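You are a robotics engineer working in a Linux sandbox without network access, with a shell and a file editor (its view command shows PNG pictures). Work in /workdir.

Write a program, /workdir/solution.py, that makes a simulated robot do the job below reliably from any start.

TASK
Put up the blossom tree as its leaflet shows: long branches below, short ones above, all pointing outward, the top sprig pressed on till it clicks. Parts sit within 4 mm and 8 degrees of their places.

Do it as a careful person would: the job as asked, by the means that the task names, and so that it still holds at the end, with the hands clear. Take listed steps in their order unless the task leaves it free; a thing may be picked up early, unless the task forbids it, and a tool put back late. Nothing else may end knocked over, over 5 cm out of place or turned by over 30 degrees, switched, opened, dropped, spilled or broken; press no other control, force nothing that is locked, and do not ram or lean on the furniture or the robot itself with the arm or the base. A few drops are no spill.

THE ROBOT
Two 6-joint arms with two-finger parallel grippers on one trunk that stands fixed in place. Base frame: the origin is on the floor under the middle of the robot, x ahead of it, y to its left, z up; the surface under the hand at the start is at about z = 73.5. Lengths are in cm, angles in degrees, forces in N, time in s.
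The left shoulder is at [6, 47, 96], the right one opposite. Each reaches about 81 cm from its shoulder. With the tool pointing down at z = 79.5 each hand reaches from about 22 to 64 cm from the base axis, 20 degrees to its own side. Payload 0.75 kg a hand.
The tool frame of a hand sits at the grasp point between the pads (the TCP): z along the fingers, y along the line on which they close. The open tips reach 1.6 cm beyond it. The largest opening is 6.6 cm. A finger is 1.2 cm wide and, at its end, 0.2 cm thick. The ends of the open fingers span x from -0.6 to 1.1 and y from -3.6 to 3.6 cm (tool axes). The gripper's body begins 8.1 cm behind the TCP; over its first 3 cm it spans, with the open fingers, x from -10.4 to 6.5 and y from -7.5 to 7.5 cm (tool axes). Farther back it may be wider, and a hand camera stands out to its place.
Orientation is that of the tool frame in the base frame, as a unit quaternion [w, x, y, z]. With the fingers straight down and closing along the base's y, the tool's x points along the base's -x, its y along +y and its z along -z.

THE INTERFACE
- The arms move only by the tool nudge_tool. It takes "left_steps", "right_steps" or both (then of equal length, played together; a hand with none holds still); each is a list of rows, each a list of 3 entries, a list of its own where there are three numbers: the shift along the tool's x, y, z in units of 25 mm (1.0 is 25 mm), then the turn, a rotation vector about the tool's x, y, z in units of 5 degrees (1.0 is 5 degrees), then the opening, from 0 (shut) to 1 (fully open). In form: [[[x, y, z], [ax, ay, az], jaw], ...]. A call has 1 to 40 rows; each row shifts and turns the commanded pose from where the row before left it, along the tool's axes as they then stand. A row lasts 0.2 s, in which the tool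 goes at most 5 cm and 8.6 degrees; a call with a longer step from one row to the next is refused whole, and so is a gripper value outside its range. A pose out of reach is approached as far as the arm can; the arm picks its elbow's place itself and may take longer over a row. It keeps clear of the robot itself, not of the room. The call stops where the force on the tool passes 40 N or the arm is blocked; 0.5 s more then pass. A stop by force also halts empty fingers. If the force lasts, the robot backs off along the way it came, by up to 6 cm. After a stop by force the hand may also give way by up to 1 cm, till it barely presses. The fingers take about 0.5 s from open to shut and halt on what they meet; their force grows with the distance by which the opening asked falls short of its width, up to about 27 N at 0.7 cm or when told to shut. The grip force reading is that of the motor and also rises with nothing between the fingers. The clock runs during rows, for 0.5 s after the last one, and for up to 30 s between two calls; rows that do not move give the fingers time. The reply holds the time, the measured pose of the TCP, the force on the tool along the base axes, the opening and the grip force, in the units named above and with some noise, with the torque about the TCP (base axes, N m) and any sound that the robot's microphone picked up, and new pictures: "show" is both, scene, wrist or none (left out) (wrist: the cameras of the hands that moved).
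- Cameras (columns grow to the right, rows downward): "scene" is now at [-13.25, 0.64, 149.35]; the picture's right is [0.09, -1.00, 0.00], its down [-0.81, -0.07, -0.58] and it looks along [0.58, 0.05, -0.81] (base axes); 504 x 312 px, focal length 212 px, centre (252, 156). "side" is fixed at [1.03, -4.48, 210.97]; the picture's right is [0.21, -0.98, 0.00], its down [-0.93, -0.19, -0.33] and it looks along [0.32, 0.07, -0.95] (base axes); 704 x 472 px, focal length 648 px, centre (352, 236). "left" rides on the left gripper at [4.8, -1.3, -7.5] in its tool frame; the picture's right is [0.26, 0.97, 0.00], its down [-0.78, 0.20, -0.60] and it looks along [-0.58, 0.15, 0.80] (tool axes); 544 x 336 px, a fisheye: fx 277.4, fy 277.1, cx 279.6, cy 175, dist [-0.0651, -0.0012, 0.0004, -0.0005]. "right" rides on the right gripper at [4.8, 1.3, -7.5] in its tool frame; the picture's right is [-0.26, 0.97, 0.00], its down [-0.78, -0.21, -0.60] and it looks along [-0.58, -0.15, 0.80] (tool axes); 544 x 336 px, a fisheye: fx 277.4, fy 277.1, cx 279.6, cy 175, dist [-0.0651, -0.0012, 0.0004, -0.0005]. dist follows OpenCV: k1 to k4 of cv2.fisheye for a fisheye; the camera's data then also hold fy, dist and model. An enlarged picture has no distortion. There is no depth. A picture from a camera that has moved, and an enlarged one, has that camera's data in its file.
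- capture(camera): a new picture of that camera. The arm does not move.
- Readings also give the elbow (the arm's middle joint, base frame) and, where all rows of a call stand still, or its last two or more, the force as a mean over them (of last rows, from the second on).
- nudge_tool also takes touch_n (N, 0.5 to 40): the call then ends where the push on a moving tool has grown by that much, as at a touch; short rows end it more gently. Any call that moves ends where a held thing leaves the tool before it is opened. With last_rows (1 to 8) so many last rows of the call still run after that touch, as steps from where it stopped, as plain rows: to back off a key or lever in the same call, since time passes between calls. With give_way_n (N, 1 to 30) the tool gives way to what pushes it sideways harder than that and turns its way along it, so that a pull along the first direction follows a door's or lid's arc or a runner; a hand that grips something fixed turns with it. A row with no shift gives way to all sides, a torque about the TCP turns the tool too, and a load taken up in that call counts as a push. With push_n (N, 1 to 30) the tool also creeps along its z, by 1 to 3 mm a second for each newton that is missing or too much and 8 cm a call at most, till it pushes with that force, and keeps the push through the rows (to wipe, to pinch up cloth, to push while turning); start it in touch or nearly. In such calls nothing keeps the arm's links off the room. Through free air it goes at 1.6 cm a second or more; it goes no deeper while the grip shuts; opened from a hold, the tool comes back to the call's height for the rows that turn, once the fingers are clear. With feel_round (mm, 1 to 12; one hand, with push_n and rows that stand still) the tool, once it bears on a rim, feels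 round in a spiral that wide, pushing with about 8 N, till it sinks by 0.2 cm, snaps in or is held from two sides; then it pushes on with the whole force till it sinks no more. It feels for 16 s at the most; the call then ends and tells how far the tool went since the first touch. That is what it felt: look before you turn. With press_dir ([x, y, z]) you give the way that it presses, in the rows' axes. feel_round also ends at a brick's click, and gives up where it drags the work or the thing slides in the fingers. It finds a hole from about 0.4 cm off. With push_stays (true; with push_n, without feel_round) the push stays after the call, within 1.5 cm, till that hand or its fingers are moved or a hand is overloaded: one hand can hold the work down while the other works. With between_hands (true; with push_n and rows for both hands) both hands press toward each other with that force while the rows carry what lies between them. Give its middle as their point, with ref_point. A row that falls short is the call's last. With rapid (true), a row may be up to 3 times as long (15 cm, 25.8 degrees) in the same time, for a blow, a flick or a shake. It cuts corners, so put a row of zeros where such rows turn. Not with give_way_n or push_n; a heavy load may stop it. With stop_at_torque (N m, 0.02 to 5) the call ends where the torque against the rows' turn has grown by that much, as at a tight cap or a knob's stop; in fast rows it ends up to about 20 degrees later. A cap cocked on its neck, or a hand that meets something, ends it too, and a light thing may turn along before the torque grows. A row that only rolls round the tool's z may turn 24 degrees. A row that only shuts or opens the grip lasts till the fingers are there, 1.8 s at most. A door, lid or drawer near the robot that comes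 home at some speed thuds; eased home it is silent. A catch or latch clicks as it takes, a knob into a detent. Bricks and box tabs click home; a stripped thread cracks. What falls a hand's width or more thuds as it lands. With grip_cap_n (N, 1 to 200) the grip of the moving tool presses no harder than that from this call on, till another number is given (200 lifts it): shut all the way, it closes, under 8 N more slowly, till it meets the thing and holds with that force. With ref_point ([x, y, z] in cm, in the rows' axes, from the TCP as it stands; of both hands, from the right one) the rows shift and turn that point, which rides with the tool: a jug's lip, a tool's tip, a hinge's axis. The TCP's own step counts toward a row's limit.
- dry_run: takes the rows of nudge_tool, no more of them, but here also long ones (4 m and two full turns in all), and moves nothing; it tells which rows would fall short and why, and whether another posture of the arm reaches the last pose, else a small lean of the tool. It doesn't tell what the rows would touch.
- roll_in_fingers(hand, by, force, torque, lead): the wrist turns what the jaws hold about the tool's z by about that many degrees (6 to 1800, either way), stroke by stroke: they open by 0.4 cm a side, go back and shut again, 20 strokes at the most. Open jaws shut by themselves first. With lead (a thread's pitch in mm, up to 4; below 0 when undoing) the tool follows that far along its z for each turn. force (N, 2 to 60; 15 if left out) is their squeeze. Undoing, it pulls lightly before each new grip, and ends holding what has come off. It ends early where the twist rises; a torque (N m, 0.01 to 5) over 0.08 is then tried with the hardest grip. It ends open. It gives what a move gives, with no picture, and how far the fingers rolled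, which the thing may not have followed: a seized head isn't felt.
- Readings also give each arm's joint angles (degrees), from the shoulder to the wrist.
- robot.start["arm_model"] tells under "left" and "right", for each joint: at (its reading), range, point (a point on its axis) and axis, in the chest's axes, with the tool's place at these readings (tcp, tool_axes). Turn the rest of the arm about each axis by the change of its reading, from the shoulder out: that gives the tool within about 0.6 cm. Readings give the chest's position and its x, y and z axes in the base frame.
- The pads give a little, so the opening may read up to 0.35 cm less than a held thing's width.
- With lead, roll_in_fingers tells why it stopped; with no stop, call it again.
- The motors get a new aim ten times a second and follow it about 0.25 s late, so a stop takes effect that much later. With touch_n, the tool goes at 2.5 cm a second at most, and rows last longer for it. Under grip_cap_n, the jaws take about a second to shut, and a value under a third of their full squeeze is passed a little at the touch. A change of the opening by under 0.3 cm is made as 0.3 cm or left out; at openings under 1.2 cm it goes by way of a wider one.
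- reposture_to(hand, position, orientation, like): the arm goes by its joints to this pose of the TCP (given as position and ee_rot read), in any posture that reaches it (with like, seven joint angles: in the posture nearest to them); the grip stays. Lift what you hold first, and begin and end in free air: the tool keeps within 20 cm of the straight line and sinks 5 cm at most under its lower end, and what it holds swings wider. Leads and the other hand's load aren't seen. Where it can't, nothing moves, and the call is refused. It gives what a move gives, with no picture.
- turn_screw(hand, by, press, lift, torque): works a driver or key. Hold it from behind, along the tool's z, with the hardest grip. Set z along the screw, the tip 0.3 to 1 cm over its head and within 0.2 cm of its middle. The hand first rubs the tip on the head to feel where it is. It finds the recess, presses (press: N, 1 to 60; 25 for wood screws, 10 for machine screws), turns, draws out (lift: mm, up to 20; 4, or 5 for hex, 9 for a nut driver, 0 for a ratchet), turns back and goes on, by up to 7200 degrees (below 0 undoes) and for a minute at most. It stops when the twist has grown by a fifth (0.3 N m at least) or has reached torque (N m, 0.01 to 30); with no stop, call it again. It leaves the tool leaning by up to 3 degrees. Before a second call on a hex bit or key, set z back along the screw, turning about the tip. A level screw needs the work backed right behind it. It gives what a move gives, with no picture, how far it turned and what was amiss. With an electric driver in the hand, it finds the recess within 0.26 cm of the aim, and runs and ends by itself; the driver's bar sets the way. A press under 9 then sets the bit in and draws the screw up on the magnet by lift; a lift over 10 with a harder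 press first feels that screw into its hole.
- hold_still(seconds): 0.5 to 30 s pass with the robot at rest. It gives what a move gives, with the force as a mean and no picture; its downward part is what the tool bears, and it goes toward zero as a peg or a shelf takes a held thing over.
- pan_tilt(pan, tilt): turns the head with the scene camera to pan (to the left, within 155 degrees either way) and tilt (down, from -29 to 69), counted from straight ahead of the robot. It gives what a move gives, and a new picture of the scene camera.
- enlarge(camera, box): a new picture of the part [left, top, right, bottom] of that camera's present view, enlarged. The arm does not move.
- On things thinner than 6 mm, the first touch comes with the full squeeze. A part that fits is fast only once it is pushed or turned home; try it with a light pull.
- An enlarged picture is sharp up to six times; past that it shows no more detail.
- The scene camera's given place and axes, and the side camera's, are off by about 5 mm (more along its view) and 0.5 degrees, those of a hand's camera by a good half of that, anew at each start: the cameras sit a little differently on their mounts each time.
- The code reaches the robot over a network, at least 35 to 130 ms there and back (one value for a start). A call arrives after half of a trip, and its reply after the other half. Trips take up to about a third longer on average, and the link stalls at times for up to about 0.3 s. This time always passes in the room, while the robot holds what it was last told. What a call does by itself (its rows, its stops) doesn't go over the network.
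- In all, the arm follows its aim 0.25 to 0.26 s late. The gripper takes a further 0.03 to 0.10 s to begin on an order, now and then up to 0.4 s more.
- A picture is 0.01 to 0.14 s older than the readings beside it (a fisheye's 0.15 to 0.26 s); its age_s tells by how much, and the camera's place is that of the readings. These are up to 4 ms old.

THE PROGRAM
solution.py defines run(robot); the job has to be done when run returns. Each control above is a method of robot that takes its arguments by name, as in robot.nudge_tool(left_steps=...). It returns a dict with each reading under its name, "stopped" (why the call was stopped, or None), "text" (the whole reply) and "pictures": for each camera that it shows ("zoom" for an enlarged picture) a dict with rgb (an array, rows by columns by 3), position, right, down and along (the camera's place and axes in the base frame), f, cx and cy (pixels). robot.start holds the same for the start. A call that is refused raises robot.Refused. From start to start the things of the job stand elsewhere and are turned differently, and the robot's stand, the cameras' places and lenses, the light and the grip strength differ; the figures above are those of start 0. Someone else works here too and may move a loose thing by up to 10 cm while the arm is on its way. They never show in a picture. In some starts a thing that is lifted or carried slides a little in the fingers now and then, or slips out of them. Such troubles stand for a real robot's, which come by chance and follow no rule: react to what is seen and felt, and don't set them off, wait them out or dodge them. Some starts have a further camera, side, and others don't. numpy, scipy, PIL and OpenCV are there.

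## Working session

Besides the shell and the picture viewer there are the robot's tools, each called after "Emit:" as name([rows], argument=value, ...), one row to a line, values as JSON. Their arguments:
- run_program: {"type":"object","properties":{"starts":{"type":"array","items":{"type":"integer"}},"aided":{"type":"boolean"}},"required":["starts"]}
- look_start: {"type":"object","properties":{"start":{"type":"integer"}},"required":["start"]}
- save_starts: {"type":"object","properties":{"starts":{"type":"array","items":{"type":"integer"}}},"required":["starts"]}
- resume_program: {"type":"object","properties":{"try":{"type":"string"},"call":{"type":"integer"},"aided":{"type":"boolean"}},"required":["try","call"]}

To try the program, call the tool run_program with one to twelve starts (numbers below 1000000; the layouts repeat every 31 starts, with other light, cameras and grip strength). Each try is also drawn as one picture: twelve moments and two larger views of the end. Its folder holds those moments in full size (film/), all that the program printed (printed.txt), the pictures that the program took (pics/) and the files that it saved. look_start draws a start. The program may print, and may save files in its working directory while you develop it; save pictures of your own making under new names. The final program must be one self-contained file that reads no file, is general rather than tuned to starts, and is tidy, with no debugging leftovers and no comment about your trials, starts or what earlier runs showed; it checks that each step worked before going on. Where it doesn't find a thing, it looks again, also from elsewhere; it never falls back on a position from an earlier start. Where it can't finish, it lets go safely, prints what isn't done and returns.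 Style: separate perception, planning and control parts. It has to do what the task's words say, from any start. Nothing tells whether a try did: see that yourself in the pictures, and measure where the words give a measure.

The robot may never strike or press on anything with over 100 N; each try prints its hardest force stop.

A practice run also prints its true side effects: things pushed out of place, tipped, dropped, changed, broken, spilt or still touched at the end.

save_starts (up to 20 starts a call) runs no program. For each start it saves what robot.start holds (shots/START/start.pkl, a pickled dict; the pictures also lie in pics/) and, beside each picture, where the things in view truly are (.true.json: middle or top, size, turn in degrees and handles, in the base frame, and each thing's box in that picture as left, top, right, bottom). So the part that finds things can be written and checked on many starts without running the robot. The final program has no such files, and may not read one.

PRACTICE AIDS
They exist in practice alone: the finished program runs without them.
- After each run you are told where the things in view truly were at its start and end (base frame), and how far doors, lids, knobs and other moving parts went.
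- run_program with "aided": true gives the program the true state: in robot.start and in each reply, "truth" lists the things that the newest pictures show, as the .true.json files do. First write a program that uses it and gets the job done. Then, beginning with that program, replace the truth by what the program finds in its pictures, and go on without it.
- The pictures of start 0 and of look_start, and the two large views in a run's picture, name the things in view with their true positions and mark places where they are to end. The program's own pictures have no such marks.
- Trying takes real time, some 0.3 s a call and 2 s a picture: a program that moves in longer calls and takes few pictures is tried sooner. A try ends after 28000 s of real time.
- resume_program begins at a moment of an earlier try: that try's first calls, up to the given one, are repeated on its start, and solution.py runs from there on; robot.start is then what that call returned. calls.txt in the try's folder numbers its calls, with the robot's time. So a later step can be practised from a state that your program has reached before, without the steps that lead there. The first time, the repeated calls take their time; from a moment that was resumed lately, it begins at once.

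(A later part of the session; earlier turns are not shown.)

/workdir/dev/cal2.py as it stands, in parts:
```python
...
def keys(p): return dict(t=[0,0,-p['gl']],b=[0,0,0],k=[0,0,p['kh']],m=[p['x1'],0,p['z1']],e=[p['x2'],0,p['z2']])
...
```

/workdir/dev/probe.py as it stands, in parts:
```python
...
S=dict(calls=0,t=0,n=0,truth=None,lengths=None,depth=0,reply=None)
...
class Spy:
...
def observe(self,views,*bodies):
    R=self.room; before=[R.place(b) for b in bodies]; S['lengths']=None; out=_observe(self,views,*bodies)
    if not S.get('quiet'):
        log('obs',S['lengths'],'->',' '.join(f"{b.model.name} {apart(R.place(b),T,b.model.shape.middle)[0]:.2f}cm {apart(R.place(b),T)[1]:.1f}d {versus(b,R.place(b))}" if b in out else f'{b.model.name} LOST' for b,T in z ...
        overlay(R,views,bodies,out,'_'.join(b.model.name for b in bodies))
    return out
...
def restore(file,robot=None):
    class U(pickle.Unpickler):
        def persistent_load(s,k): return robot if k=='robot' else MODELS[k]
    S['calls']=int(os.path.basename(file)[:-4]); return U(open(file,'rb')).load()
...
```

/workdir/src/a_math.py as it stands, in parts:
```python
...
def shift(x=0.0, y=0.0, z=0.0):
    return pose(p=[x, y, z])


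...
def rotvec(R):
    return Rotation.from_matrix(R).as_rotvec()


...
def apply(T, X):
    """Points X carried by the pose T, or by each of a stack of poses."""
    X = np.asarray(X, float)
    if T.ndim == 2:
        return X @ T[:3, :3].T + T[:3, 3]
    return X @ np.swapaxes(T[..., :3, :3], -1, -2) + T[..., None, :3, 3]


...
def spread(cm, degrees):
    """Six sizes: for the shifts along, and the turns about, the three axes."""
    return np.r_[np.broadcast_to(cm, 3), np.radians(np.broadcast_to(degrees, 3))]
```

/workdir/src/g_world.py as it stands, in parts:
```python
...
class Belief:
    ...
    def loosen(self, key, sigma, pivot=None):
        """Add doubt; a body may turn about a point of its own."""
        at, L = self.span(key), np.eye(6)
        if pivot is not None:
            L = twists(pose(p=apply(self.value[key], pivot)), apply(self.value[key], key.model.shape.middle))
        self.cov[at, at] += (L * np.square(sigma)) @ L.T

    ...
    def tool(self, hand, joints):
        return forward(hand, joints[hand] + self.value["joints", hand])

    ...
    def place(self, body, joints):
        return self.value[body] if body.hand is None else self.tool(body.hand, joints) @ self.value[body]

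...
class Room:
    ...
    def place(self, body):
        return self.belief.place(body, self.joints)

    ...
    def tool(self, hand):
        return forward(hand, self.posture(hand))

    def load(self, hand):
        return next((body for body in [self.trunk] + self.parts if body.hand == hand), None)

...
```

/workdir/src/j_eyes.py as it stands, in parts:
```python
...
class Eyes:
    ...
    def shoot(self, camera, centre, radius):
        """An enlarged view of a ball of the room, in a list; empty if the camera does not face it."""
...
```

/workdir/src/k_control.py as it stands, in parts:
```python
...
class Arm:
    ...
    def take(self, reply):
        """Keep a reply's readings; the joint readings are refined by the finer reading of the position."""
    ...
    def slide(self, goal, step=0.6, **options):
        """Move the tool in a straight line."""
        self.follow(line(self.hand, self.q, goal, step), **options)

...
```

```bash
cd /workdir; cat src/l_plan.py src/m_skills.py
```

```text
from k_control import *

HAND_OVER, LIFT, HOVER = 3.0, 3.0, 1.2
DEPTH = {"trunk": MOSS_TOP - TRUNK_SEAT[2, 3], "long": BRANCH_PEG, "short": BRANCH_PEG, "sprig": PIN_TOP - TRUNK_TOP}


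def strain(q, slack=0.0):
    """Drawback of working in these postures; infinite near a limit or with a straight wrist."""
    margin = np.degrees(np.concatenate([np.minimum(q - JOINT_LOW, JOINT_HIGH - q), np.abs(q[..., 4:5]) - np.radians(5)], -1))
    return np.where(margin.min(-1) < 2.5 - 2 * slack, np.inf, 1.5 * np.square(np.maximum(1 - margin / 18, 0)).sum(-1))


def action_costs(hand, now, things, tools, widths, slack=0.0):
    """For rows of tool poses to go through, with the fingers opened for a width: the drawback and the first posture."""
    q = np.moveaxis(inverse(hand, tools), -2, 1)
    cost = strain(q, slack).max(-1) + np.where(np.ptp(q, axis=2).max(-1) > 0.7, np.inf, travel(now, q[:, :, 0]) / 250)
    q, cost = q[np.arange(len(q)), cost.argmin(1)], cost.min(1)
    gap, least = np.ones(len(q)), 0.15 - 0.2 * slack
    for width in np.unique(widths):
        reach, balls = Reach(hand, things, width + PLAY), padded(width + PLAY)
        for moment in range(tools.shape[1]):
            rows = np.flatnonzero((widths == width) & (gap > least) & np.isfinite(cost))
            if len(rows):
                gap[rows] = np.minimum(gap[rows], clearance(things, carry(tools[rows, moment], balls), 1.0))
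                if moment in (0, tools.shape[1] - 1):
                    gap[rows] = np.minimum(gap[rows], reach.arm_gap(q[rows, moment], 1.5) - 0.3)
    return np.where(gap > least, cost + 2.5 * (1 - gap) ** 2, np.inf), q[:, 0]


def approach(tools):
    """The tool poses of a grasp or a release: backed off, half way, lifted, and at the thing."""
    return np.stack([tools @ shift(z=-BACK), tools @ shift(z=-BACK / 2), shift(z=LIFT) @ tools, tools], 1)


class Planner:
    """Chooses grasps, hand-overs and seats."""

    def __init__(self, room):
        self.room, self.misses = room, []

    def scenery(self, *without):
        """All but the arms; the fingertips may brush the board."""
        return self.room.things(without) + self.room.furniture(sunk=0.3)

    def host(self, model):
        return self.room.pot if model is TRUNK else self.room.trunk

    def put_costs(self, hand, model, things, seat, holds, widths, slack=0.0):
        tools, high = seat @ holds, DEPTH[model.name] + HOVER
        moments = [shift(z=high) @ tools, shift(z=high / 2) @ tools, tools @ shift(z=-BACK), tools @ shift(z=-BACK / 2), tools]
        return action_costs(hand, self.room.posture(hand), things, np.stack(moments, 1), widths, slack)

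    def all_puts(self, model, things, seat):
        """The drawback of each grasp (columns) of each hand (rows) for setting a part on its seat."""
        grasps = grasps_for(model)
        return np.array([self.put_costs(hand, model, things, seat, grasps.tool, grasps.width)[0] + grasps.cost for hand in HANDS])

    def ease(self, pot, trunk, places, filled):
        """The least drawback of filling each of these places of a tree that stands so."""
        room, costs = self.room, []
        for index in places:
            model, seat = PLACES[index]
            things = [(POT.shape, pot), (TRUNK.shape, trunk)] + [(PLACES[k][0].shape, trunk @ PLACES[k][1]) for k in filled if k != index]
            costs.append(min(self.all_puts(model, things + room.furniture(), trunk @ seat).min(), 9))
        return np.array(costs)

    def seats(self, model):
        """Where the next part of this kind may go: drawback, number of the place, and pose in its host's frame."""
        room = self.room
        pot = room.place(room.pot)
        if model is TRUNK:
            seats = [turn(2, 90 * k) @ TRUNK_SEAT for k in range(4)]
            costs = np.array([self.ease(pot, pot @ seat, range(4, 7), range(7)).sum() for seat in seats])
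            return [(0.5 * (cost - costs.min()), None, seat) for cost, seat in zip(costs, seats)]
        if model is SPRIG:
            return [(0.4 * bool(angle), 7, PLACES[7][1] @ turn(2, angle)) for angle in range(0, 360, 18)]
        free = [k for k, place in enumerate(PLACES) if place[0] is model and k not in room.mounted]
        last = self.ease(pot, room.place(room.trunk), free, [*room.mounted, *free])
        loss = last - self.ease(pot, room.place(room.trunk), free, room.mounted)
        return [(loss.max() - own, k, PLACES[k][1]) for own, k in zip(loss, free)]

    def outlook(self, model, seats, without):
        """The drawback still to come, with hand-overs, once a hand (rows) has a part with a grasp (columns)."""
        grasps, things, host = grasps_for(model), self.scenery(*without), self.room.place(self.host(model))
        ahead = np.min([drawback + self.all_puts(model, things, host @ seat) for drawback, _, seat in seats], 0)
        for _ in range(3):
            ahead = np.minimum(ahead, HAND_OVER + 0.5 * grasps.cost + (grasps.pairs + ahead[::-1, None]).min(-1))
        return ahead

    def pick_costs(self, hand, body):
        room, grasps = self.room, grasps_for(body.model)
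        cost, q = action_costs(hand, room.posture(hand), self.scenery(body), approach(room.place(body) @ grasps.tool), grasps.width)
        return cost + 0.3 * grasps.cost, q

    def best_pick(self, bodies, ahead):
        """The body, the hand, the grasp and the posture to begin with; with no way onward, any grasp, to set it down anew."""
        best = (np.inf,)
        for body in bodies:
            for hand, onward in zip(HANDS, ahead):
                cost, q = self.pick_costs(hand, body)
                misses = sum(norm(spot - self.room.middle(body)) < 3 for spot in self.misses)
                cost = cost + np.minimum(onward, 25) + misses * RANDOM.uniform(2, 4, len(cost))
                best = min(best, (cost.min(), body, hand, cost.argmin(), q[cost.argmin()]), key=lambda choice: choice[0])
        return best[1:] or None

    def best_put(self, body, seats, width):
        """For a part as it is held: the drawback, the number of the place, the seat, and the posture over it."""
        hold, things, host = inv(self.room.belief.value[body])[None], self.scenery(body), self.room.place(self.host(body.model))
        choices = []
        for drawback, index, seat in seats:
            cost, q = self.put_costs(body.hand, body.model, things, host @ seat, hold, np.array([width]), slack=1.0)
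            choices.append((drawback + cost[0], index, seat, q[0]))
        return min(choices, key=lambda choice: choice[0])

    def takes(self, body, ahead, width):
        """The drawback of each grasp with which the other hand could take the part over."""
        grasps, hold = grasps_for(body.model), inv(self.room.belief.value[body])
        onward = ahead[HANDS.index(OTHER[body.hand])]
        far = np.linalg.norm(grasps.point - apply(hold, [0, 0, 0.9]), axis=1) > 1.2
        return HAND_OVER + grasps.beside(hold, width, np.isfinite(onward) & far) + onward

    def meeting(self, body, grasp, width):
        """Postures, over the board and low, in which one hand offers the part and the other comes up to it."""
        room, giver, taker, grasps = self.room, body.hand, OTHER[body.hand], grasps_for(body.model)
        board, things, T = room.place(room.board), self.scenery(body), np.tile(all_turns(), (3, 1, 1))
        spots = RANDOM.uniform([-30, -22, 9], [0, 22, 34], (len(T), 3))
        T[:, :3, 3] = apply(board, spots) - apply(T, [body.model.shape.middle])[:, 0]
        giving, taking = T @ inv(room.belief.value[body]), T @ grasps.tool[grasp]
        cost = 0.05 * spots[:, 2] + 0.12 * np.maximum(-22 - spots[:, 0], 0)
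        for hand, tools in ((giver, giving), (taker, taking)):
            q = inverse(hand, tools)
            cost = cost + (strain(q) + travel(room.posture(hand), q) / 150).min(1)
        order = np.argsort(cost)[:min(400, np.isfinite(cost).sum())]
        order = order[clearance(things, carry(T[order], body.model.shape.balls)) > SAFE_GAP] if len(order) else order
        if not len(order):
            return None
        backed = [np.stack([tools[order] @ shift(z=-back) for back in backs], 1) for tools, backs in ((giving, (0, BACK)), (taking, (BACK, 0)))]
        (give, offered), (take, poised) = (action_costs(hand, room.posture(hand), things, tools, np.full(len(order), wide))
                                           for hand, tools, wide in zip((giver, taker), backed, (width, grasps.width[grasp])))
        total = cost[order] + give + take
        for k in np.argsort(total)[:min(20, np.isfinite(total).sum())]:
            arms = [Reach(hand, things + [(arm_shape(OTHER[hand], other), np.eye(4))], 2).gap(q)
                    for hand, q, other in ((giver, offered[k], poised[k]), (taker, poised[k], offered[k]))]
            if min(arms) > 1.5:
                return offered[k], poised[k]
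        return None
from l_plan import *

PARKED = {hand: inverse(hand, frame([30, 46 * SIDE[hand], 110], [0.2, 0, -1], [-1, 0, 0]))[0] for hand in HANDS}
LANDMARKS = {"long": [[0, 0, -1.5], [0, 0, -0.5], [0, 0, 0.6], [0, 0, 1.6], [1.7, 0, 1.7], [3.2, 0, 2.0]],
             "short": [[0, 0, -1.5], [0, 0, -0.5], [0, 0, 0.6], [0, 0, 1.6], [1.6, 0, 1.8]],
             "sprig": [[0, 0, 0.2], [0, 0, 1.2], [0, 0, 2.2]],
             "trunk": [[0, 0, 1.0], [0, 0, 16]] + [T[:3, 3] for T in SOCKETS],
             "pot": np.r_[square(5.6, 5.6), [[0, 0, 5.2]]]}
TIPS = {"trunk": [0, 0, 0], "long": [0, 0, -BRANCH_PEG], "short": [0, 0, -BRANCH_PEG], "sprig": [0, 0, 0]}
PUSH = {"trunk": 8.0, "long": 6.0, "short": 6.0, "sprig": 15.0}


class Moves:
    """Moves the arms through the room, and the hands' cameras to where they see."""

    def __init__(self, robot):
        self.room = Room()
        self.arms = {hand: Arm(robot, self.room, hand) for hand in HANDS}
        self.eyes, self.planner, self.widths = Eyes(robot, self.room), Planner(self.room), {}

    def reach(self, hand, opening=0.0):
        room, load, bounds = self.room, self.room.load(hand), None
        span, A = room.belief.span(("joints", hand)), np.zeros((6, len(room.belief.cov)))
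        A[:, span] = jacobian(hand, room.posture(hand), room.tool(hand)[:3, 3])
        margin = np.clip(2 * room.belief.doubt(A)[0] - 1.5, 0, 3)
        if load:
            middle, edge = apply(room.belief.value[load], [load.model.shape.middle]), room.place(room.board)[0, 3] - BOARD_HALF[0]
            load, bounds = carry(room.belief.value[load], load.model.shape.balls), lambda T: apply(T, middle)[..., 0, 0] - edge + SAFE_GAP
        return Reach(hand, room.obstacles(hand), max(opening, room.openings[hand]), load, bounds, margin)

    def in_the_way(self, hand, postures):
        """Whether the other arm stands too near to these postures."""
        room, load = self.room, self.room.load(hand)
        load = load and carry(room.belief.value[load], load.model.shape.balls)
        return Reach(hand, room.limbs([OTHER[hand]]), FULL_OPENING, load).gap(np.array(postures), 5.0).min() < 3

    def route(self, hand, q, opening=0.0):
        arm = self.arms[hand]
        if arm.adrift:
            arm.anchor()
        return self.reach(hand, opening).route(arm.q, q)

    def run(self, hand, path, rest=1):
        arm, loaded = self.arms[hand], self.room.load(hand)
        arm.follow(path, 0.7 if loaded else 1.0, rest, corners=True)
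        self.room.belief.loosen(("joints", hand), np.full(6, np.radians(0.05) * min(travel(path[0], path[-1]) / 30, 1)))
        if apart(arm.tool, forward(hand, path[-1]))[0] > 2 or np.abs(arm.q - path[-1]).max() > 0.3:
            arm.adrift = True
            raise Setback(f"the {hand} arm did not get where it was sent")

    def go(self, hand, q, opening=0.0, also=()):
        """Bring an arm to a posture; the other one is parked first if it stands in the way of it, or of the postures to come."""
        path = None if self.in_the_way(hand, [q, *also]) and not self.room.load(OTHER[hand]) else self.route(hand, q, opening)
        if path is None and not self.room.load(OTHER[hand]):
            self.park(OTHER[hand])
            path = self.route(hand, q, opening)
        if path is None:
            raise Setback(f"the {hand} arm finds no free way")
        self.run(hand, path)

    def park(self, hand):
        if travel(self.arms[hand].q, PARKED[hand]) > 5:
            path = self.route(hand, PARKED[hand])
            if path is None:
                raise Setback(f"the {hand} arm finds no way back")
            self.run(hand, path)

    def clear_the_view(self):
        """Raise both hands from where they start, and swing them aside."""
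        for hand, arm in self.arms.items():
            arm.anchor()
            raised = nearest_posture(hand, shift(z=max(0, 108 - arm.tool[2, 3])) @ arm.tool, arm.q)
            arm.follow([arm.q, raised, PARKED[hand]], corners=True)

    def face(self, hand, points, used, **options):
        """Bring a hand's camera to where it sees the points from a new side, which is added to those used."""
        room, arm = self.room, self.arms[hand]
        reach = self.reach(hand, FULL_OPENING)
        for q in reach.viewpoints(arm.q, points, room.obstacles(hand), used, **options):
            path = self.route(hand, q, FULL_OPENING)
            if path:
                arm.asked = FULL_OPENING if reach.gap(arm.q) > 1 else arm.asked
                self.run(hand, path, rest=2)
                used.append(unit(self.eyes.eye(hand)[:3, 3] - points.mean(0)))
                return True
        return False

    def marks(self, body):
        return apply(self.room.place(body), LANDMARKS[body.model.name])

    def shoot(self, cameras, centre, radius):
        return [view for camera in cameras for view in self.eyes.shoot(camera, centre, radius)]

    def picture(self, cameras, body):
        shape = body.model.shape
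        return self.shoot(cameras, self.room.middle(body), 0.5 * (shape.high - shape.low).max() + 2.5)

    def watch(self, cameras, body):
        return bool(self.eyes.observe(self.picture(cameras, body), body))

    def calibrate(self, hand):
        """Learn an arm's offsets from views of the trunk and the pot; False if it has seen too little of them."""
        room, used, seen = self.room, [], 0
        for _ in range(9):
            body = room.pot if seen == 3 and len(used) < 6 else room.trunk
            if self.face(hand, self.marks(body), used, distance=(22, 30)):
                seen += self.watch([hand], body)
            if seen == 5:
                break
        return seen >= 3

    def inspect(self, hand, body):
        """Two close views of a loose part, or of the place where it was; returns the parts made out there."""
        centre, marks, used, views = self.room.middle(body), self.marks(body), [], []
        for _ in range(2):
            if self.face(hand, marks, used, distance=(17, 24)):
                views += self.shoot([hand], centre, 9)
        if body is self.room.trunk:
            return self.eyes.observe(views, body)
        return self.eyes.find_parts(views, centre) if len(views) == 2 else []


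class Skills(Moves):
    """Picks parts up, passes them from hand to hand, and sets them in."""

    def seize(self, hand, body, grasp):
        """From a little way off, come up to a thing under the camera's eye and shut the fingers on it."""
        room, arm, grasps = self.room, self.arms[hand], grasps_for(body.model)
        G, width, point = grasps.tool[grasp], grasps.width[grasp], grasps.point[grasp]
        arm.grip(width + PLAY)
        room.belief.loosen(body, spread(0.2, 1.5))
        views = self.picture([hand] + [body.hand] * bool(body.hand), body)
        if not self.eyes.observe(views, body) and not self.eyes.present(views, body):
            raise Setback(f"the {body.model.name} is not where it was")
        goal, pads = room.place(body) @ G, apply(inv(G), point)
        if apart(arm.tool, goal @ shift(z=-BACK), pads)[0] > 2:
            raise Setback(f"the {body.model.name} has moved")
        for back, tolerance in ((2.2, 0.15), (0.0, 0.12)):
            arm.slide(goal @ shift(z=-back))
            arm.settle(goal @ shift(z=-back), pads, tolerance, tries=3)
        held = arm.grip(0)
        if held < 0.45 * width or held > width + 0.6:
            arm.grip(width + PLAY)
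            self.back_off(hand)
            raise Setback(f"the fingers missed the {body.model.name}")
        if not body.hand:
            room.belief.value[body] = pose(p=-arm.tool[:3, 1] * apply(inv(arm.tool) @ room.place(body), point)[1]) @ room.place(body)
        room.belief.hand_to(body, hand, room.joints)
        room.belief.loosen(body, spread(0.15, 4), point)
        self.widths[hand] = width

    def back_off(self, hand):
        arm = self.arms[hand]
        arm.slide(arm.tool @ shift(z=-BACK), 1.0)

    def pick(self, hand, body, grasp, q):
        room, arm, grasps = self.room, self.arms[hand], grasps_for(body.model)
        opening = grasps.width[grasp] + PLAY
        arm.asked = opening
        self.go(hand, q, opening, [nearest_posture(hand, room.place(body) @ grasps.tool[grasp], q)])
        self.seize(hand, body, grasp)
        arm.slide(shift(z=LIFT + (body is room.trunk)) @ arm.tool, 0.8, rest=2)
        self.measure(body)

    def measure(self, body):
        """Learn how a part lies in the hand: with that hand's camera, and with the other's if that is not enough."""
        room, hand, used = self.room, body.hand, []
        cameras, seen = [hand, "scene"], False
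        for _ in range(4):
            seen = self.watch(cameras, body) or seen
            far, angle = room.belief.doubt(np.eye(len(room.belief.cov))[room.belief.span(body)])
            if seen and far < 0.25 and angle < 3:
                return
            room.belief.loosen(body, spread(0.15, 5) * (not seen))
            cameras = [OTHER[hand]] * self.face(OTHER[hand], self.marks(body), used, rise=(0, 80)) + [hand, "scene"]
        if not seen:
            raise Setback(f"the {body.model.name} can't be made out in the hand")

    def hand_over(self, body, grasp, offered, poised):
        room, giver, taker = self.room, body.hand, OTHER[body.hand]
        opening = grasps_for(body.model).width[grasp] + PLAY
        self.go(giver, offered)
        self.arms[taker].asked = opening
        self.go(taker, nearest_posture(taker, room.place(body) @ grasps_for(body.model).tool[grasp] @ shift(z=-BACK), poised), opening)
        self.seize(taker, body, grasp)
        self.arms[giver].grip(self.widths[giver] + PLAY)
        self.back_off(giver)
        self.arms[giver].grip(self.widths[giver] + PLAY, rest=1)
        self.watch([giver, taker, "scene"], body)

    def insert(self, body, seat, q):
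        """Set a part into its seat, while the other hand's camera looks on."""
        room, hand, host = self.room, body.hand, self.planner.host(body.model)
        arm, depth, tip = self.arms[hand], DEPTH[body.model.name], TIPS[body.model.name]

        def goal(height):
            return room.place(host) @ seat @ shift(z=height) @ inv(room.belief.value[body])

        def look():
            room.belief.loosen(body, spread(0.1, 1.5))
            room.belief.loosen(host, spread([0.15, 0.15, 0.03], [0.3, 0.3, 1]))
            return self.eyes.observe(self.shoot(cameras, apply(room.place(host) @ seat, tip) + [0, 0, depth + 1], radius), body, host)

        self.go(hand, q, also=[nearest_posture(hand, goal(0), q)])
        mouth = apply(room.place(host) @ seat, tip) + [0, 0, depth]
        used, radius = [unit(self.eyes.eye(hand)[:3, 3] - mouth)], 10 if body is room.trunk else 6.5
        points = mouth + np.outer([-0.8, 0.2, 1.2, 2.2, 3.2][body is room.trunk:], UP)
        cameras = [OTHER[hand]] * self.face(OTHER[hand], points, used, distance=(14, 22), rise=(10, 50)) + [hand, "scene"]
        for height in (depth + 0.7, depth + 0.3):
            if len(look()) < 2:
                raise Setback(f"the {body.model.name} and its seat can't be made out together")
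            arm.slide(goal(height), 0.4)
            arm.settle(goal(height), apply(room.belief.value[body], tip), 0.06)
        self.lower(body, host, goal, look)
```

```bash
cd /workdir; cat dev/exp1.py dev/probe.py dev/p1.py dev/p2.py dev/ed.py dev/py solution.py
```

```text
import sys; sys.path[:0]=['/workdir/dev','/workdir/src']
from probe import *
traced(Moves,'calibrate','inspect','park','go'); traced(Skills,'pick','measure','hand_over','insert')
class Job(Skills):
    def lower(self,body,host,goal,look):
        room,hand=self.room,body.hand; arm=self.arms[hand]; depth=DEPTH[body.model.name]; tip=TIPS[body.model.name]
        def state(tag):
            d=inv(goal(0)@room.belief.value[body])@room.place(body); log(tag,'tip',apply(d,tip)-tip,'turn',np.degrees(rotvec(d[:3,:3])),'F',arm.reply[hand+'_ft_force'],'w',room.openings[hand])
        state('hover')
        if body.model is SPRIG: save(self,'hover')
        for h in (depth-.6,-.15):
            arm.slide(goal(h),.3,rest=2,free=False); state(f'at {h:.1f}')
        if body.model is SPRIG:
          look(); state('seen')
          for F in (4,8,12,17,22,28):
            arm.follow([arm.q,nearest_posture(hand,goal(0),arm.q)],rest=3,free=False,force=(apply(room.place(body),tip),-F*UP)); state(f'push {F}'); look(); state('seen')
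            if 'click' in arm.reply['text']: break
          arm.follow([arm.q,nearest_posture(hand,goal(0),arm.q)],rest=3,free=False); state('eased')
        room.belief.hand_to(body,None,room.joints); arm.grip(self.widths[hand]+PLAY); self.back_off(hand); arm.grip(arm.asked)
        look(); d=inv(room.place(host)@self.seat)@room.place(body); log('free',d[:3,3],np.degrees(rotvec(d[:3,:3]))); return d
    def step(self,m):
        room,P=self.room,self.planner; seats=P.seats(m); bodies=[room.trunk] if m is TRUNK else [b for b in room.parts if b.model is m]
        ahead=P.outlook(m,seats,bodies if m is TRUNK else []); c=P.best_pick(bodies,ahead); g=grasps_for(m)
        if not c: log('NO PICK'); return
        b,h,k,q=c
        bodies=[x for x in self.inspect(h,b) if x.model is m]; b,h,k,q=P.best_pick(bodies,ahead); log('site',g.site[k],'ahead',ahead[HANDS.index(h)][k])
        self.pick(h,b,k,q)
        for _ in range(4):
            w=self.widths[b.hand]; put=P.best_put(b,seats,w); takes=P.takes(b,ahead,w); log('put',put[:2],'take',takes.min())
            if put[0]<=takes.min()+.5: break
            for k in np.argsort(takes)[:4]:
                mt=P.meeting(b,k,w)
                if mt: break
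            log('site',g.site[k]); self.hand_over(b,k,*mt)
        self.seat=put[2]; self.insert(b,put[2],put[3])
        if m is TRUNK: room.planted=True
        else: room.mounted[put[1]]=inv(room.place(room.trunk))@room.place(b); room.forget(b)
def run(robot):
    J=Job(Spy(robot)); R,E=J.room,J.eyes
    try:
        J.clear_the_view(); v=E.panorama(); E.find_board(v); E.find_pot([v])
        while not R.known(R.trunk): E.find_trunk([v])
        E.find_parts([v])
        for h in HANDS: J.calibrate(h); J.park(h)
        for m in [TRUNK,SPRIG,SHORT,SHORT,LONG,LONG,LONG,LONG,SHORT]:
            save(J,m.name); J.step(m)
    except Exception as e: log(traceback.format_exc()); print(repr(e))
    print('cpu',round(time.process_time()))
# instrumentation for practice runs: log file, overlays, checkpoints
import sys,os,time,pickle,io,traceback
import numpy as np, cv2
import m_skills as K
from m_skills import *
np.set_printoptions(precision=2,suppress=True,linewidth=200)
CENTRE={'long':[5.3,0,2.35],'short':[2.95,-.3,2.2],'sprig':[0,0,3.6],'trunk':[0,0,8.35],'pot':[0,0,2.7]}
S=dict(calls=0,t=0,n=0,truth=None,lengths=None,depth=0,reply=None)
def log(*a):
    with open('log.txt','a') as f: print(f"[{S['calls']} {S['t']:.0f}s]"+' '*S['depth'],*a,file=f)
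class Spy:
    def __init__(s,robot): s._r=robot; s.start=robot.start; s.Refused=robot.Refused
    def __getattr__(s,name):
        def call(**k):
            r=getattr(s._r,name)(**k); S['calls']+=1; S['t']=r.get('time_s',S['t'])
            if r.get('truth'): S['truth']=r['truth']['things'] if isinstance(r['truth'],dict) else r['truth']
            if 'time_s' in r and name!='enlarge': S['reply']=r
            odd=[l for l in r['text'].splitlines() if not l.startswith(('left_','right_','time_s','chest','head','truth')) and name!='enlarge' and name!='pan_tilt']
            if r['stopped'] or any('sound' in l.lower() or 'click' in l or 'thud' in l for l in odd): log('!!',name,r['stopped'],' | '.join(odd)[:300])
            return r
        return call
def draw(v,T,model,im=None,col=(255,0,255)):
    if im is None: im=v.smooth[:,:,::-1].astype(np.uint8).copy()
    X=model.outline(inv(T)[:3,3],3/v.scale)[0]; Y=apply(T,X); Y=Y[Y[:,2]>3]
    for u in v.pixel(Y): cv2.circle(im,(int(round(u[0])),int(round(u[1]))),0,col,-1)
    return im
def overlay(room,views,bodies,good,tag,poses=None):
    ims=[]
    for v in views:
        im=v.smooth[:,:,::-1].astype(np.uint8).copy()
        for b in bodies:
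            if room.known(b): draw(v,inv(room.belief.camera(v))@room.belief.place(b,v.joints),b.model,im,(255,0,255) if b in good else (255,255,0))
        ims.append(im if len(views)==1 and v.camera=='scene' else cv2.resize(im,(int(im.shape[1]*440/im.shape[0]),440),interpolation=cv2.INTER_AREA))
    if ims: os.makedirs('ov',exist_ok=True); cv2.imwrite(f"ov/{S['calls']:04d}_{tag}.jpg",np.hstack(ims),[cv2.IMWRITE_JPEG_QUALITY,88])
def versus(body,T):
    if not S['truth']: return ''
    c=apply(T,CENTRE[body.model.name]); ts=[t for t in S['truth'] if body.model.name in t['name']]
    if not ts: return ''
    t=min(ts,key=lambda t:norm(c-t['centre'])); return f"truth d{c-t['centre']} tilt {tilt_of(T):.1f}|{t['tilt']} yaw {yaw_of(T):.1f}|{t['yaw']}"
_trace=Belief.trace
def trace(self,pairs,guesses,*a):
    out=_trace(self,pairs,guesses,*a)
    if S['lengths'] is None: S['lengths']=' '.join(f"{p[0].camera[0]}:{p[1].model.name[:2]} {l[0]:.0f}/{l[1]:.0f}" for p,l in zip(pairs,out[1]))
    return out
Belief.trace=trace
_observe=Eyes.observe
def observe(self,views,*bodies):
    R=self.room; before=[R.place(b) for b in bodies]; S['lengths']=None; out=_observe(self,views,*bodies)
    if not S.get('quiet'):
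        log('obs',S['lengths'],'->',' '.join(f"{b.model.name} {apart(R.place(b),T,b.model.shape.middle)[0]:.2f}cm {apart(R.place(b),T)[1]:.1f}d {versus(b,R.place(b))}" if b in out else f'{b.model.name} LOST' for b,T in zip(bodies,before)))
        overlay(R,views,bodies,out,'_'.join(b.model.name for b in bodies))
    return out
Eyes.observe=observe
_find=Eyes.find_parts
def find_parts(self,views,*a,**k):
    S['quiet']=True; out=_find(self,views,*a,**k); S['quiet']=False; R=self.room
    log('parts',' '.join(f"{b.model.name[:2]}{R.middle(b).round().astype(int)[:2]}/{tilt_of(R.place(b)):.0f}" for b in (out if a else R.parts)),f'of {len(R.parts)}')
    overlay(R,views,R.parts+([] if a else [R.pot,R.trunk]),out,'parts'); return out
Eyes.find_parts=find_parts
def short(a):
    if isinstance(a,Body): return a.model.name
    if isinstance(a,Model): return a.name
    if isinstance(a,np.ndarray): return str(np.degrees(a).round().astype(int)) if a.shape==(6,) else ''
    return str(a) if isinstance(a,(str,int,float,np.integer)) else ''
def traced(cls,*names):
    for name in names:
        def wrap_(f,name=name):
            def g(self,*a,**k):
                log(name,*[short(x) for x in a]); S['depth']+=1
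                try: return f(self,*a,**k)
                finally: S['depth']-=1
            return g
        if hasattr(cls,name): setattr(cls,name,wrap_(getattr(cls,name)))
_settle=Arm.settle
def settle(self,goal,point=(0,0,0),*a,**k):
    e=apart(self.tool,goal,point); n=S['calls']; out=_settle(self,goal,point,*a,**k); log(f"settle {e[0]:.2f} {e[1]:.1f}d -> {out:.2f} {apart(self.tool,goal)[1]:.1f}d in {S['calls']-n}"); return out
Arm.settle=settle
_grip=Arm.grip
def grip(self,opening,*a,**k):
    out=_grip(self,opening,*a,**k)
    if opening==0: log('shut',self.hand,out,self.reply[self.hand+'_gripper_force'])
    return out
Arm.grip=grip
MODELS={m.name:m for m in (POT,TRUNK,SPRIG,BOARD,LONG,SHORT)}
class P(pickle.Pickler):
    def persistent_id(s,o): return o.name if isinstance(o,Model) else 'robot' if isinstance(o,Spy) else None
def save(job,tag=''):
    for a in job.arms.values(): a.reply={k:v for k,v in a.reply.items() if k!='pictures'}
    job.eyes.lenses={c:{**l,'rgb':np.zeros(l['rgb'].shape[:2]+(0,))} for c,l in job.eyes.lenses.items()}
    os.makedirs('ck',exist_ok=True); P(open(f"ck/{S['calls']}.pkl",'wb')).dump(job); log('checkpoint',tag)
def restore(file,robot=None):
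    class U(pickle.Unpickler):
        def persistent_load(s,k): return robot if k=='robot' else MODELS[k]
    S['calls']=int(os.path.basename(file)[:-4]); return U(open(file,'rb')).load()
_command=Arm.command
def command(self,aims,pace=1.0,rest=0):
    b=(self.aim.copy(),self.read.copy(),self.extra.copy(),S['t'])
    try: return _command(self,aims,pace,rest)
    finally:
        with open('cmds.pkl','ab') as f: pickle.dump(dict(hand=self.hand,aims=np.array(aims),aim0=b[0],read0=b[1],extra=b[2],t0=b[3],read=self.read.copy(),t=S['t'],call=S['calls'],rest=rest,by=sys._getframe(1).f_code.co_name,text=self.reply['text'][:self.reply['text'].find('time_s')],force=self.reply[self.hand+'_ft_force']),f)
Arm.command=command
# kinematic walk-through of the plan on the recorded starts
from vis import *
from l_plan import *
import os,pickle
def surveyed(s):
    f=f'/workdir/dev/room{s}.pkl'
    if not os.path.exists(f):
        D,E,R=offline(s); S=D['S']; E.find_board(S); E.find_pot([S]); E.find_trunk([S]); E.find_parts([S])
        pickle.dump(([(b.model.name,R.place(b)) for b in [R.board,R.pot,R.trunk]+R.parts],R.joints),open(f,'wb'))
    L,q=pickle.load(open(f,'rb')); R=Room(); R.joints=q; R.openings={h:6.6 for h in HANDS}
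    for k,(n,T) in enumerate(L):
        b=[R.board,R.pot,R.trunk][k] if k<3 else Body({m.name:m for m in (LONG,SHORT,SPRIG)}[n])
        if k>2: R.parts.append(b)
        R.belief.put(b,T,spread(.1,1))
    return R
if __name__=='__main__':
  for s in map(int,sys.argv[2:]):
    R=surveyed(s); P=Planner(R); t0=time.time(); R.belief.value[R.pot]=shift(x=-float(sys.argv[1]))@R.place(R.pot)
    print('start',s,[round(norm(R.place(R.pot)[:2,3]-SHOULDER[h][:2])) for h in HANDS])
    for m in [TRUNK]+[p[0] for p in PLACES]:
        t=time.time(); seats=P.seats(m); bodies=[R.trunk] if m is TRUNK else [b for b in R.parts if b.model is m]
        if not bodies: print('  none',m.name); continue
        ahead=P.outlook(m,seats,bodies[:1] if m is TRUNK else []); g=grasps_for(m)
        c=P.best_pick(bodies,ahead)
        if not c: print('  no pick',m.name,[f'{tilt_of(R.place(b)):.0f}' for b in bodies]); R.parts.remove(bodies[0]); continue
        b,h,k,q=c; txt=f'  {m.name} tilt {tilt_of(R.place(b)):.0f} pick {h[0]}{g.site[k]} {P.pick_costs(h,b)[0][k]:.1f} ahead {ahead[HANDS.index(h)][k]:.1f}'
        for _ in range(4):
            b.hand=h; R.belief.value[b]=inv(g.tool[k]); put=P.best_put(b,seats,g.width[k]); takes=P.takes(b,ahead,g.width[k])
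            if put[0]<=takes.min()+.5: break
            for k2 in np.argsort(takes)[:4]:
                mt=P.meeting(b,k2,g.width[k])
                if mt: break
                txt+=' (no meeting)'
            h,k=OTHER[h],k2; txt+=f' > {h[0]}{g.site[k]}'+(f' at {forward(h,mt[1])[:3,3].round()}' if mt else '')
        print(txt,f'put {put[1]} {put[0]:.1f} lean {tilt_of(forward(h,put[3])@turn(0,180)):.0f}  {time.time()-t:.1f}s')
        if m is TRUNK: b.hand=None; R.belief.value[b]=R.place(R.pot)@put[2]; R.planted=True
        else: R.forget(b); R.mounted[put[1]]=put[2]
from p1 import *
for s in map(int,sys.argv[1:]):
    R=surveyed(s); P=Planner(R); R.belief.value[R.trunk]=R.place(R.pot)@TRUNK_SEAT; print('start',s)
    for b in R.parts:
        g=grasps_for(b.model); c=np.array([P.pick_costs(h,b)[0] for h in HANDS]); T=R.place(b)
        if c.min()<1.5: continue
        def n(things): return '/'.join(str(sum(np.isfinite(action_costs(h,R.posture(h),things,approach(T@g.tool),g.width)[0][g.site==k]).sum() for h in HANDS)) for k in range(g.site.max()+1))
        F=R.furniture()
        print(f'  {b.model.name} {R.middle(b).round()} tilt {tilt_of(T):.0f} yaw {yaw_of(T):.0f} best {c.min():.1f} d {min(norm((T[:3,3]-SHOULDER[h])[:2]) for h in HANDS):.0f} free {n([])} floor {n([F[0],F[1]])} +holders {n([F[0],F[1],F[2]])} +leaflet {n(F)} +tree {n(F+R.things(R.parts))} all {n(F+R.things([b]))}')
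import re
def sub(f,a,b,n=1):
    s=open(f).read(); assert s.count(a)>=1,(f,a); assert n==0 or s.count(a)==n,(f,a,s.count(a)); open(f,'w').write(s.replace(a,b))
def between(f,a,b,new):
    s=open(f).read(); i=s.index(a); j=s.index(b,i) if b else len(s); open(f,'w').write(s[:i]+new+s[j:])
#!/bin/bash
PYTHONPATH=/workdir/dev:/workdir/src:$PYTHONPATH OMP_NUM_THREADS=1 OPENBLAS_NUM_THREADS=1 exec python "$@"
import sys; sys.path[:0]=['/workdir/dev','/workdir/src']
from exp1 import run
```

```bash
cd /workdir; ls runs/012_start18 runs/012_start18/ck; grep -n '!!' runs/01[12]_*/log.txt | head; grep -n -i 'click' -r runs/01[12]_*/calls.txt runs/01[12]_*/printed.txt | head; sed -n 1,12p runs/012_start18/calls.txt | cut -c1-250; grep -n -A32 'insert sprig' runs/012_start18/log.txt | cut -c1-220
```

```text
runs/012_start18:
calls.txt
ck
cmds.pkl
film
film.png
log.txt
ov
pics
printed.txt
solution.py

runs/012_start18/ck:
125.pkl
161.pkl
208.pkl
266.pkl
36.pkl
78.pkl
runs/012_start11/log.txt:99:[165 229s]  !! nudge_tool stopped in row 3 (right hand): the force on the tool passed its limit at 40 N (the readings are from after the stop); the commanded pose is now the measured one right joints allow a turn about the tool's z of: [20.0, -320.0] | stops so far: 1, the hardest at 40 N | stopped in row 3 (right hand): the force on the tool passed its limit at 40 N (the readings are from after the stop); the commanded pose is now the measured one
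1 1.2 s pan_tilt
2 2.0 s reposture_to
3 5.8 s nudge_tool
4 6.6 s reposture_to
5 9.0 s nudge_tool
6 9.1 s enlarge
7 9.2 s enlarge
8 9.3 s enlarge
9 9.4 s enlarge
10 9.5 s enlarge
11 9.6 s enlarge
12 9.6 s enlarge
58:[105 165s] insert sprig  [ 24  38  94 112  67  43]
59-[105 165s]  go right [ 24  38  94 112  67  43]
60-[110 178s]  obs l:sp 8/9 r:sp 8/8 s:sp 3/4 l:tr 37/42 r:tr 53/59 s:tr 45/53 -> sprig 0.16cm 1.4d  trunk 0.02cm 0.1d 
61-[116 185s]  settle 0.14 0.1d -> 0.08 0.3d in 5
62-[119 185s]  obs l:sp 9/9 r:sp 8/9 s:sp 3/4 l:tr 38/42 r:tr 48/53 s:tr 41/50 -> sprig 0.04cm 0.7d  trunk 0.02cm 0.0d 
63-[125 192s]  settle 0.19 0.6d -> 0.09 0.2d in 5
64-[125 192s]  hover tip [ 0.04 -0.01  1.57] turn [-0.02 -0.14  0.16] F [0.3, 0.5, -3.7] w 1.99
65-[125 192s]  checkpoint hover
66-[126 194s]  at 0.6 tip [ 0.03 -0.04  0.66] turn [ 0.17  0.18 -0.  ] F [1.5, 0.2, 3.6] w 1.99
67-[127 195s]  at -0.1 tip [ 0.09 -0.    0.13] turn [ 0.34 -0.06 -0.12] F [-4.9, -3.6, 4.1] w 1.99
68-[130 195s]  obs l:sp 6/7 r:sp 7/9 s:sp 5/6 l:tr 32/39 r:tr 35/41 s:tr 25/32 -> sprig 0.00cm 0.2d  trunk 0.02cm 0.2d 
69-[130 195s]  seen tip [0.05 0.01 0.13] turn [ 0.42 -0.27 -0.35] F [-4.9, -3.6, 4.1] w 1.99
70-[131 197s]  push 4 tip [-0.02  0.05  0.04] turn [-0.35 -0.65  0.33] F [-2.6, -1.3, 4.8] w 1.99
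71-[134 197s]  obs l:sp 6/7 r:sp 7/9 s:sp 5/6 l:tr 33/39 r:tr 35/40 s:tr 25/32 -> sprig 0.03cm 0.5d  trunk 0.03cm 0.3d 
72-[134 197s]  seen tip [ 0.02 -0.   -0.  ] turn [-0.13 -0.72 -0.16] F [-2.6, -1.3, 4.8] w 1.99
73-[135 199s]  push 8 tip [-0.02 -0.05 -0.01] turn [-0.71 -0.99  0.62] F [-1.2, -0.4, 8.5] w 1.99
74-[138 199s]  obs l:sp 6/9 r:sp 7/8 s:sp 4/6 l:tr 34/40 r:tr 33/38 s:tr 26/32 -> sprig 0.01cm 0.5d  trunk 0.03cm 0.7d 
75-[138 199s]  seen tip [ 0.02 -0.01 -0.01] turn [-0.34 -0.97  0.02] F [-1.2, -0.4, 8.5] w 1.99
76-[139 202s]  push 12 tip [-0.07 -0.09 -0.03] turn [-1.29 -1.45  0.75] F [0.0, 0.2, 10.9] w 1.99
77-[142 202s]  obs l:sp 6/6 r:sp 6/8 s:sp 4/6 l:tr 35/40 r:tr 32/38 s:tr 26/32 -> sprig 0.04cm 1.1d  trunk 0.06cm 0.6d 
78-[142 202s]  seen tip [ 0.01 -0.01 -0.  ] turn [-0.4  -1.    0.33] F [0.0, 0.2, 10.9] w 1.99
79-[143 204s]  push 17 tip [-0.17 -0.17  0.01] turn [-1.75 -1.91  1.31] F [0.7, 1.6, 15.6] w 2.0
80-[146 204s]  obs l:sp 6/7 r:sp 5/8 s:sp 5/6 l:tr 36/41 r:tr 31/35 s:tr 28/34 -> sprig 0.06cm 1.7d  trunk 0.12cm 0.9d 
81-[146 204s]  seen tip [ 0.01 -0.02  0.  ] turn [-0.5  -0.83  1.02] F [0.7, 1.6, 15.6] w 2.0
82-[147 206s]  push 22 tip [-0.2  -0.32 -0.01] turn [-3.61 -3.17  1.71] F [7.7, 4.3, 14.0] w 2.0
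83-[150 206s]  obs l:sp 7/8 r:sp 6/8 s:sp 3/6 l:tr 38/44 r:tr 32/36 s:tr 31/36 -> sprig 0.08cm 1.9d  trunk 0.15cm 1.5d 
84-[150 206s]  seen tip [ 0.06 -0.07  0.01] turn [-2.36 -2.23  2.47] F [7.7, 4.3, 14.0] w 2.0
85-[151 208s]  push 28 tip [-0.06 -0.39 -0.56] turn [-4.08 -2.76  2.13] F [12.9, 8.1, 21.6] w 2.01
86-[154 208s]  obs l:sp 3/9 r:sp 6/9 s:sp 4/6 l:tr 41/46 r:tr 28/32 s:tr 33/38 -> sprig LOST trunk 0.10cm 0.8d 
87-[154 208s]  seen tip [ 0.07 -0.27 -0.57] turn [-4.58 -2.27  2.4 ] F [12.9, 8.1, 21.6] w 2.01
88-[155 210s]  eased tip [ 0.21 -0.24 -0.55] turn [-0.9   0.18 -0.07] F [3.7, 2.2, -1.3] w 1.98
89-[161 215s]  obs l:sp 9/9 r:sp 9/10 s:sp 7/9 l:tr 37/44 r:tr 57/63 s:tr 38/48 -> sprig 0.94cm 1.3d  trunk 0.38cm 2.8d 
90-[161 215s]  free [ 0.03  0.03 -0.03] [ 0.56 -1.04  0.78]
```

```bash
cd /workdir; cat > dev/c1.py <<'E'
import pickle,sys,numpy as np
def cmds(d):
    out=[]
    with open(f'/workdir/runs/{d}/cmds.pkl','rb') as f:
        while True:
            try: out.append(pickle.load(f))
            except EOFError: return out
if __name__=='__main__':
    import collections
    for d in sys.argv[1:]:
        print(d,collections.Counter(c['text'] for c in cmds(d)).most_common(12))
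E
dev/py dev/c1.py 012_start18 012_start11 012_start6; python - <<'E'
import pickle
d=pickle.load(open('/workdir/shots/0/start.pkl','rb')); print(d.keys()); print(d['text'])
E
```

```text
012_start18 [('', 151)]
012_start11 [('', 84)]
012_start6 [('', 51)]
dict_keys(['stopped', 'text', 'time_s', 'left_position', 'left_ee_rot', 'left_ft_force', 'left_ft_torque', 'left_grip_width', 'left_gripper_force', 'left_joint angles', 'left_elbow', 'right_position', 'right_ee_rot', 'right_ft_force', 'right_ft_torque', 'right_grip_width', 'right_gripper_force', 'right_joint angles', 'right_elbow', 'chest position', 'chest axes', 'head pan, tilt', 'pictures', 'arm_model'])
time_s: 0.0
left_position: [30.78, 17.59, 109.56]
left_ee_rot: [-0.006, 0.001, 1.0, 0.007]
left_ft_force: [-0.8, 0.1, -0.2]
left_ft_torque: [0.0, 0.0, 0.03]
left_grip_width: 6.61
left_gripper_force: 0.0
left_joint angles: [49.8, 6.2, 0.0, 75.5, 0.1, 99.5, 49.7]
left_elbow: [11.91, 40.02, 125.2]
right_position: [33.86, -9.62, 97.24]
right_ee_rot: [-0.007, -0.004, 1.0, -0.009]
right_ft_force: [0.8, 0.3, 0.6]
right_ft_torque: [-0.04, 0.06, 0.02]
right_grip_width: 6.61
right_gripper_force: 0.0
right_joint angles: [53.3, 23.3, 0.0, 74.3, 0.1, 83.7, 52.9]
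right_elbow: [16.4, -33.09, 121.2]
chest position: [-0.02, 0.01, 96.01]
chest axes: [[1.0, 0.0, 0.0], [0.0, 1.0, 0.0], [0.0, 0.0, 1.0]]
head pan, tilt: [4.9, 54.4]
```

```bash
cd /workdir; cat > dev/exp2.py <<'E'
from exp1 import *
def extra(r): return [l for l in r['text'].splitlines() if not any(l.startswith(k) for k in ('time_s','chest','head')) and not any(l.startswith(h+'_'+k) for h in HANDS for k in ('position','ee_rot','ft_','grip','joint','elbow'))],[k for k in r if not k.startswith(('left_','right_','chest','head'))]
def run(robot):
    J=restore('/workdir/runs/012_start18/ck/125.pkl',Spy(robot)); room=J.room
    body=room.load('right'); hand='right'; arm=J.arms[hand]; host=room.trunk; seat=J.seat
    def goal(h): return room.place(host)@seat@shift(z=h)@inv(room.belief.value[body])
    def state(tag):
        d=inv(goal(0)@room.belief.value[body])@room.place(body); print(tag,'tip',d[:3,3],'turn',np.degrees(rotvec(d[:3,:3])),'F',arm.reply[hand+'_ft_force'],extra(arm.reply))
    def look():
        room.belief.loosen(body, spread(0.1, 1.5)); room.belief.loosen(host, spread([0.15, 0.15, 0.03], [0.3, 0.3, 1]))
        return J.eyes.observe(J.shoot(['left','right','scene'], apply(room.place(host) @ seat, [0,0,2.2]), 6.5), body, host)
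    for h in (.6,.3,0,-.15):
        arm.slide(goal(h),.3,rest=2,free=False); state(f'at {h:.2f}')
    look(); state('seen')
    down=(arm.tool[:3,:3].T@-UP).tolist(); print('down',down)
    for F in (6,12,18,25,30):
        r=robot.nudge_tool(right_steps=[[[0,0,0],[0,0,0],0]]*8,push_n=F,press_dir=down); S['calls']+=1; arm.take(r); state(f'push {F}'); print(r['text'][:400]); look(); state('seen')
E
echo "import sys; sys.path[:0]=['/workdir/dev','/workdir/src']
from exp2 import run" > solution.py
```

```text
(no output)
```

Emit:
resume_program(try="012_start18", call=125)

```text
start 18: the program ran to its end; ended at 213 s after 27 calls; force stops 0; side effects: mai trunk is still touched; mai sprig is still touched; picture: runs/013_start18/film.png
truly, at the start (base frame, cm): blue glazed pot middle [49.7, -7.2, 77.1], turned 30.0 degrees; tree trunk middle [31.5, -5.2, 82.9], turned -89.0 degrees; long branch middle [29.0, 6.9, 76.6], turned -88.0 degrees; long branch middle [38.4, 14.8, 78.8], turned 91.0 degrees; long branch middle [47.6, 15.0, 78.8], turned 91.0 degrees; long branch middle [59.5, 22.7, 75.4], turned 180.0 degrees; short branch middle [28.3, -12.6, 76.4], turned -158.0 degrees; short branch middle [30.1, -33.6, 75.5], turned 59.0 degrees; short branch middle [49.3, -29.6, 76.4], turned -127.0 degrees; top sprig middle [42.0, -27.9, 75.5], turned -23.0 degrees; blossom tree work board middle [55.0, -4.9, 75.4], turned -89.0 degrees
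truly, at the end (base frame, cm): blue glazed pot middle [49.8, -7.2, 77.1], turned 30.0 degrees; tree trunk middle [49.9, -6.9, 85.2], turned 29.0 degrees; long branch middle [29.0, 6.9, 76.6], turned -88.0 degrees; long branch middle [38.4, 14.8, 78.8], turned 91.0 degrees; long branch middle [47.6, 15.0, 78.8], turned 91.0 degrees; long branch middle [59.5, 22.7, 75.4], turned 180.0 degrees; short branch middle [28.3, -12.5, 76.4], turned -158.0 degrees; short branch middle [30.1, -33.6, 75.5], turned 59.0 degrees; short branch middle [49.3, -29.6, 76.4], turned -127.0 degrees; top sprig middle [49.9, -6.3, 95.9], turned 175.0 degrees; blossom tree work board middle [55.0, -4.9, 75.4], turned -89.0 degrees; blossom tree leaflet middle [74.9, -4.6, 87.7], turned -89.0 degrees
 [18.5, 27.01, 115.49]
right_position: [51.28, -8.78, 93.83]
right_ee_rot: [-0.469
seen tip [ 0.01  0.04 -0.01] turn [ 1.17 -0.52 -0.62] F [-6.0, -4.5, 17.6] (['left_mean force: [-0.87, 0.94, 1.07]', 'right_mean force: [-5.91, -3.62, 16.2]', "right joints allow a turn about the tool's z of: [130.0, -210.0]"], ['stopped', 'text', 'time_s', "right joints allow a turn about the tool's z of", 'pictures'])
push 25 tip [ 0.04  0.35 -0.62] turn [ 2.29 -1.   -0.22] F [-9.7, -7.1, 24.9] (['left_mean force: [-0.57, 0.9, 1.04]', 'right_mean force: [-8.41, -5.54, 21.59]', "right joints allow a turn about the tool's z of: [140.0, -210.0]"], ['stopped', 'text', 'time_s', "right joints allow a turn about the tool's z of", 'pictures'])
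time_s: 209.3
left_position: [44.23, -6.0, 96.6]
left_ee_rot: [-0.329, 0.207, -0.65, 0.654]
left_ft_force: [-0.8, 0.0, 0.1]
left_mean force: [-0.57, 0.9, 1.04]
left_ft_torque: [0.07, -0.05, 0.01]
left_grip_width: 6.6
left_gripper_force: 0.0
left_joint angles: [57.9, 39.3, 0.0, 93.2, 16.5, -47.8, 68.8]
left_elbow: [18.6, 27.0, 115.39]
right_position: [51.34, -8.51, 93.19]
right_ee_rot: [-0.473, 0.5
seen tip [ 0.02  0.03 -0.03] turn [ 0.75 -1.1  -0.11] F [-9.7, -7.1, 24.9] (['left_mean force: [-0.57, 0.9, 1.04]', 'right_mean force: [-8.41, -5.54, 21.59]', "right joints allow a turn about the tool's z of: [140.0, -210.0]"], ['stopped', 'text', 'time_s', "right joints allow a turn about the tool's z of", 'pictures'])
push 30 tip [ 0.04  0.29 -0.04] turn [ 2.32 -1.58  0.35] F [-13.3, -9.4, 32.2] (['left_mean force: [-0.58, 0.68, 0.8]', 'right_mean force: [-12.85, -9.07, 29.8]', "right joints allow a turn about the tool's z of: [140.0, -210.0]"], ['stopped', 'text', 'time_s', "right joints allow a turn about the tool's z of", 'pictures'])
time_s: 212.2
left_position: [44.24, -6.0, 96.59]
left_ee_rot: [-0.329, 0.207, -0.65, 0.654]
left_ft_force: [-1.0, 2.1, -0.1]
left_mean force: [-0.58, 0.68, 0.8]
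left_ft_torque: [0.05, -0.03, -0.01]
left_grip_width: 6.6
left_gripper_force: 0.0
left_joint angles: [57.9, 39.3, 0.0, 93.2, 16.5, -47.8, 68.8]
left_elbow: [18.6, 27.0, 115.39]
right_position: [51.4, -8.28, 93.14]
right_ee_rot: [-0.478, 0
seen tip [0.08 0.06 0.01] turn [ 1.49 -2.29  0.68] F [-13.3, -9.4, 32.2] (['left_mean force: [-0.58, 0.68, 0.8]', 'right_mean force: [-12.85, -9.07, 29.8]', "right joints allow a turn about the tool's z of: [140.0, -210.0]"], ['stopped', 'text', 'time_s', "right joints allow a turn about the tool's z of", 'pictures'])
```

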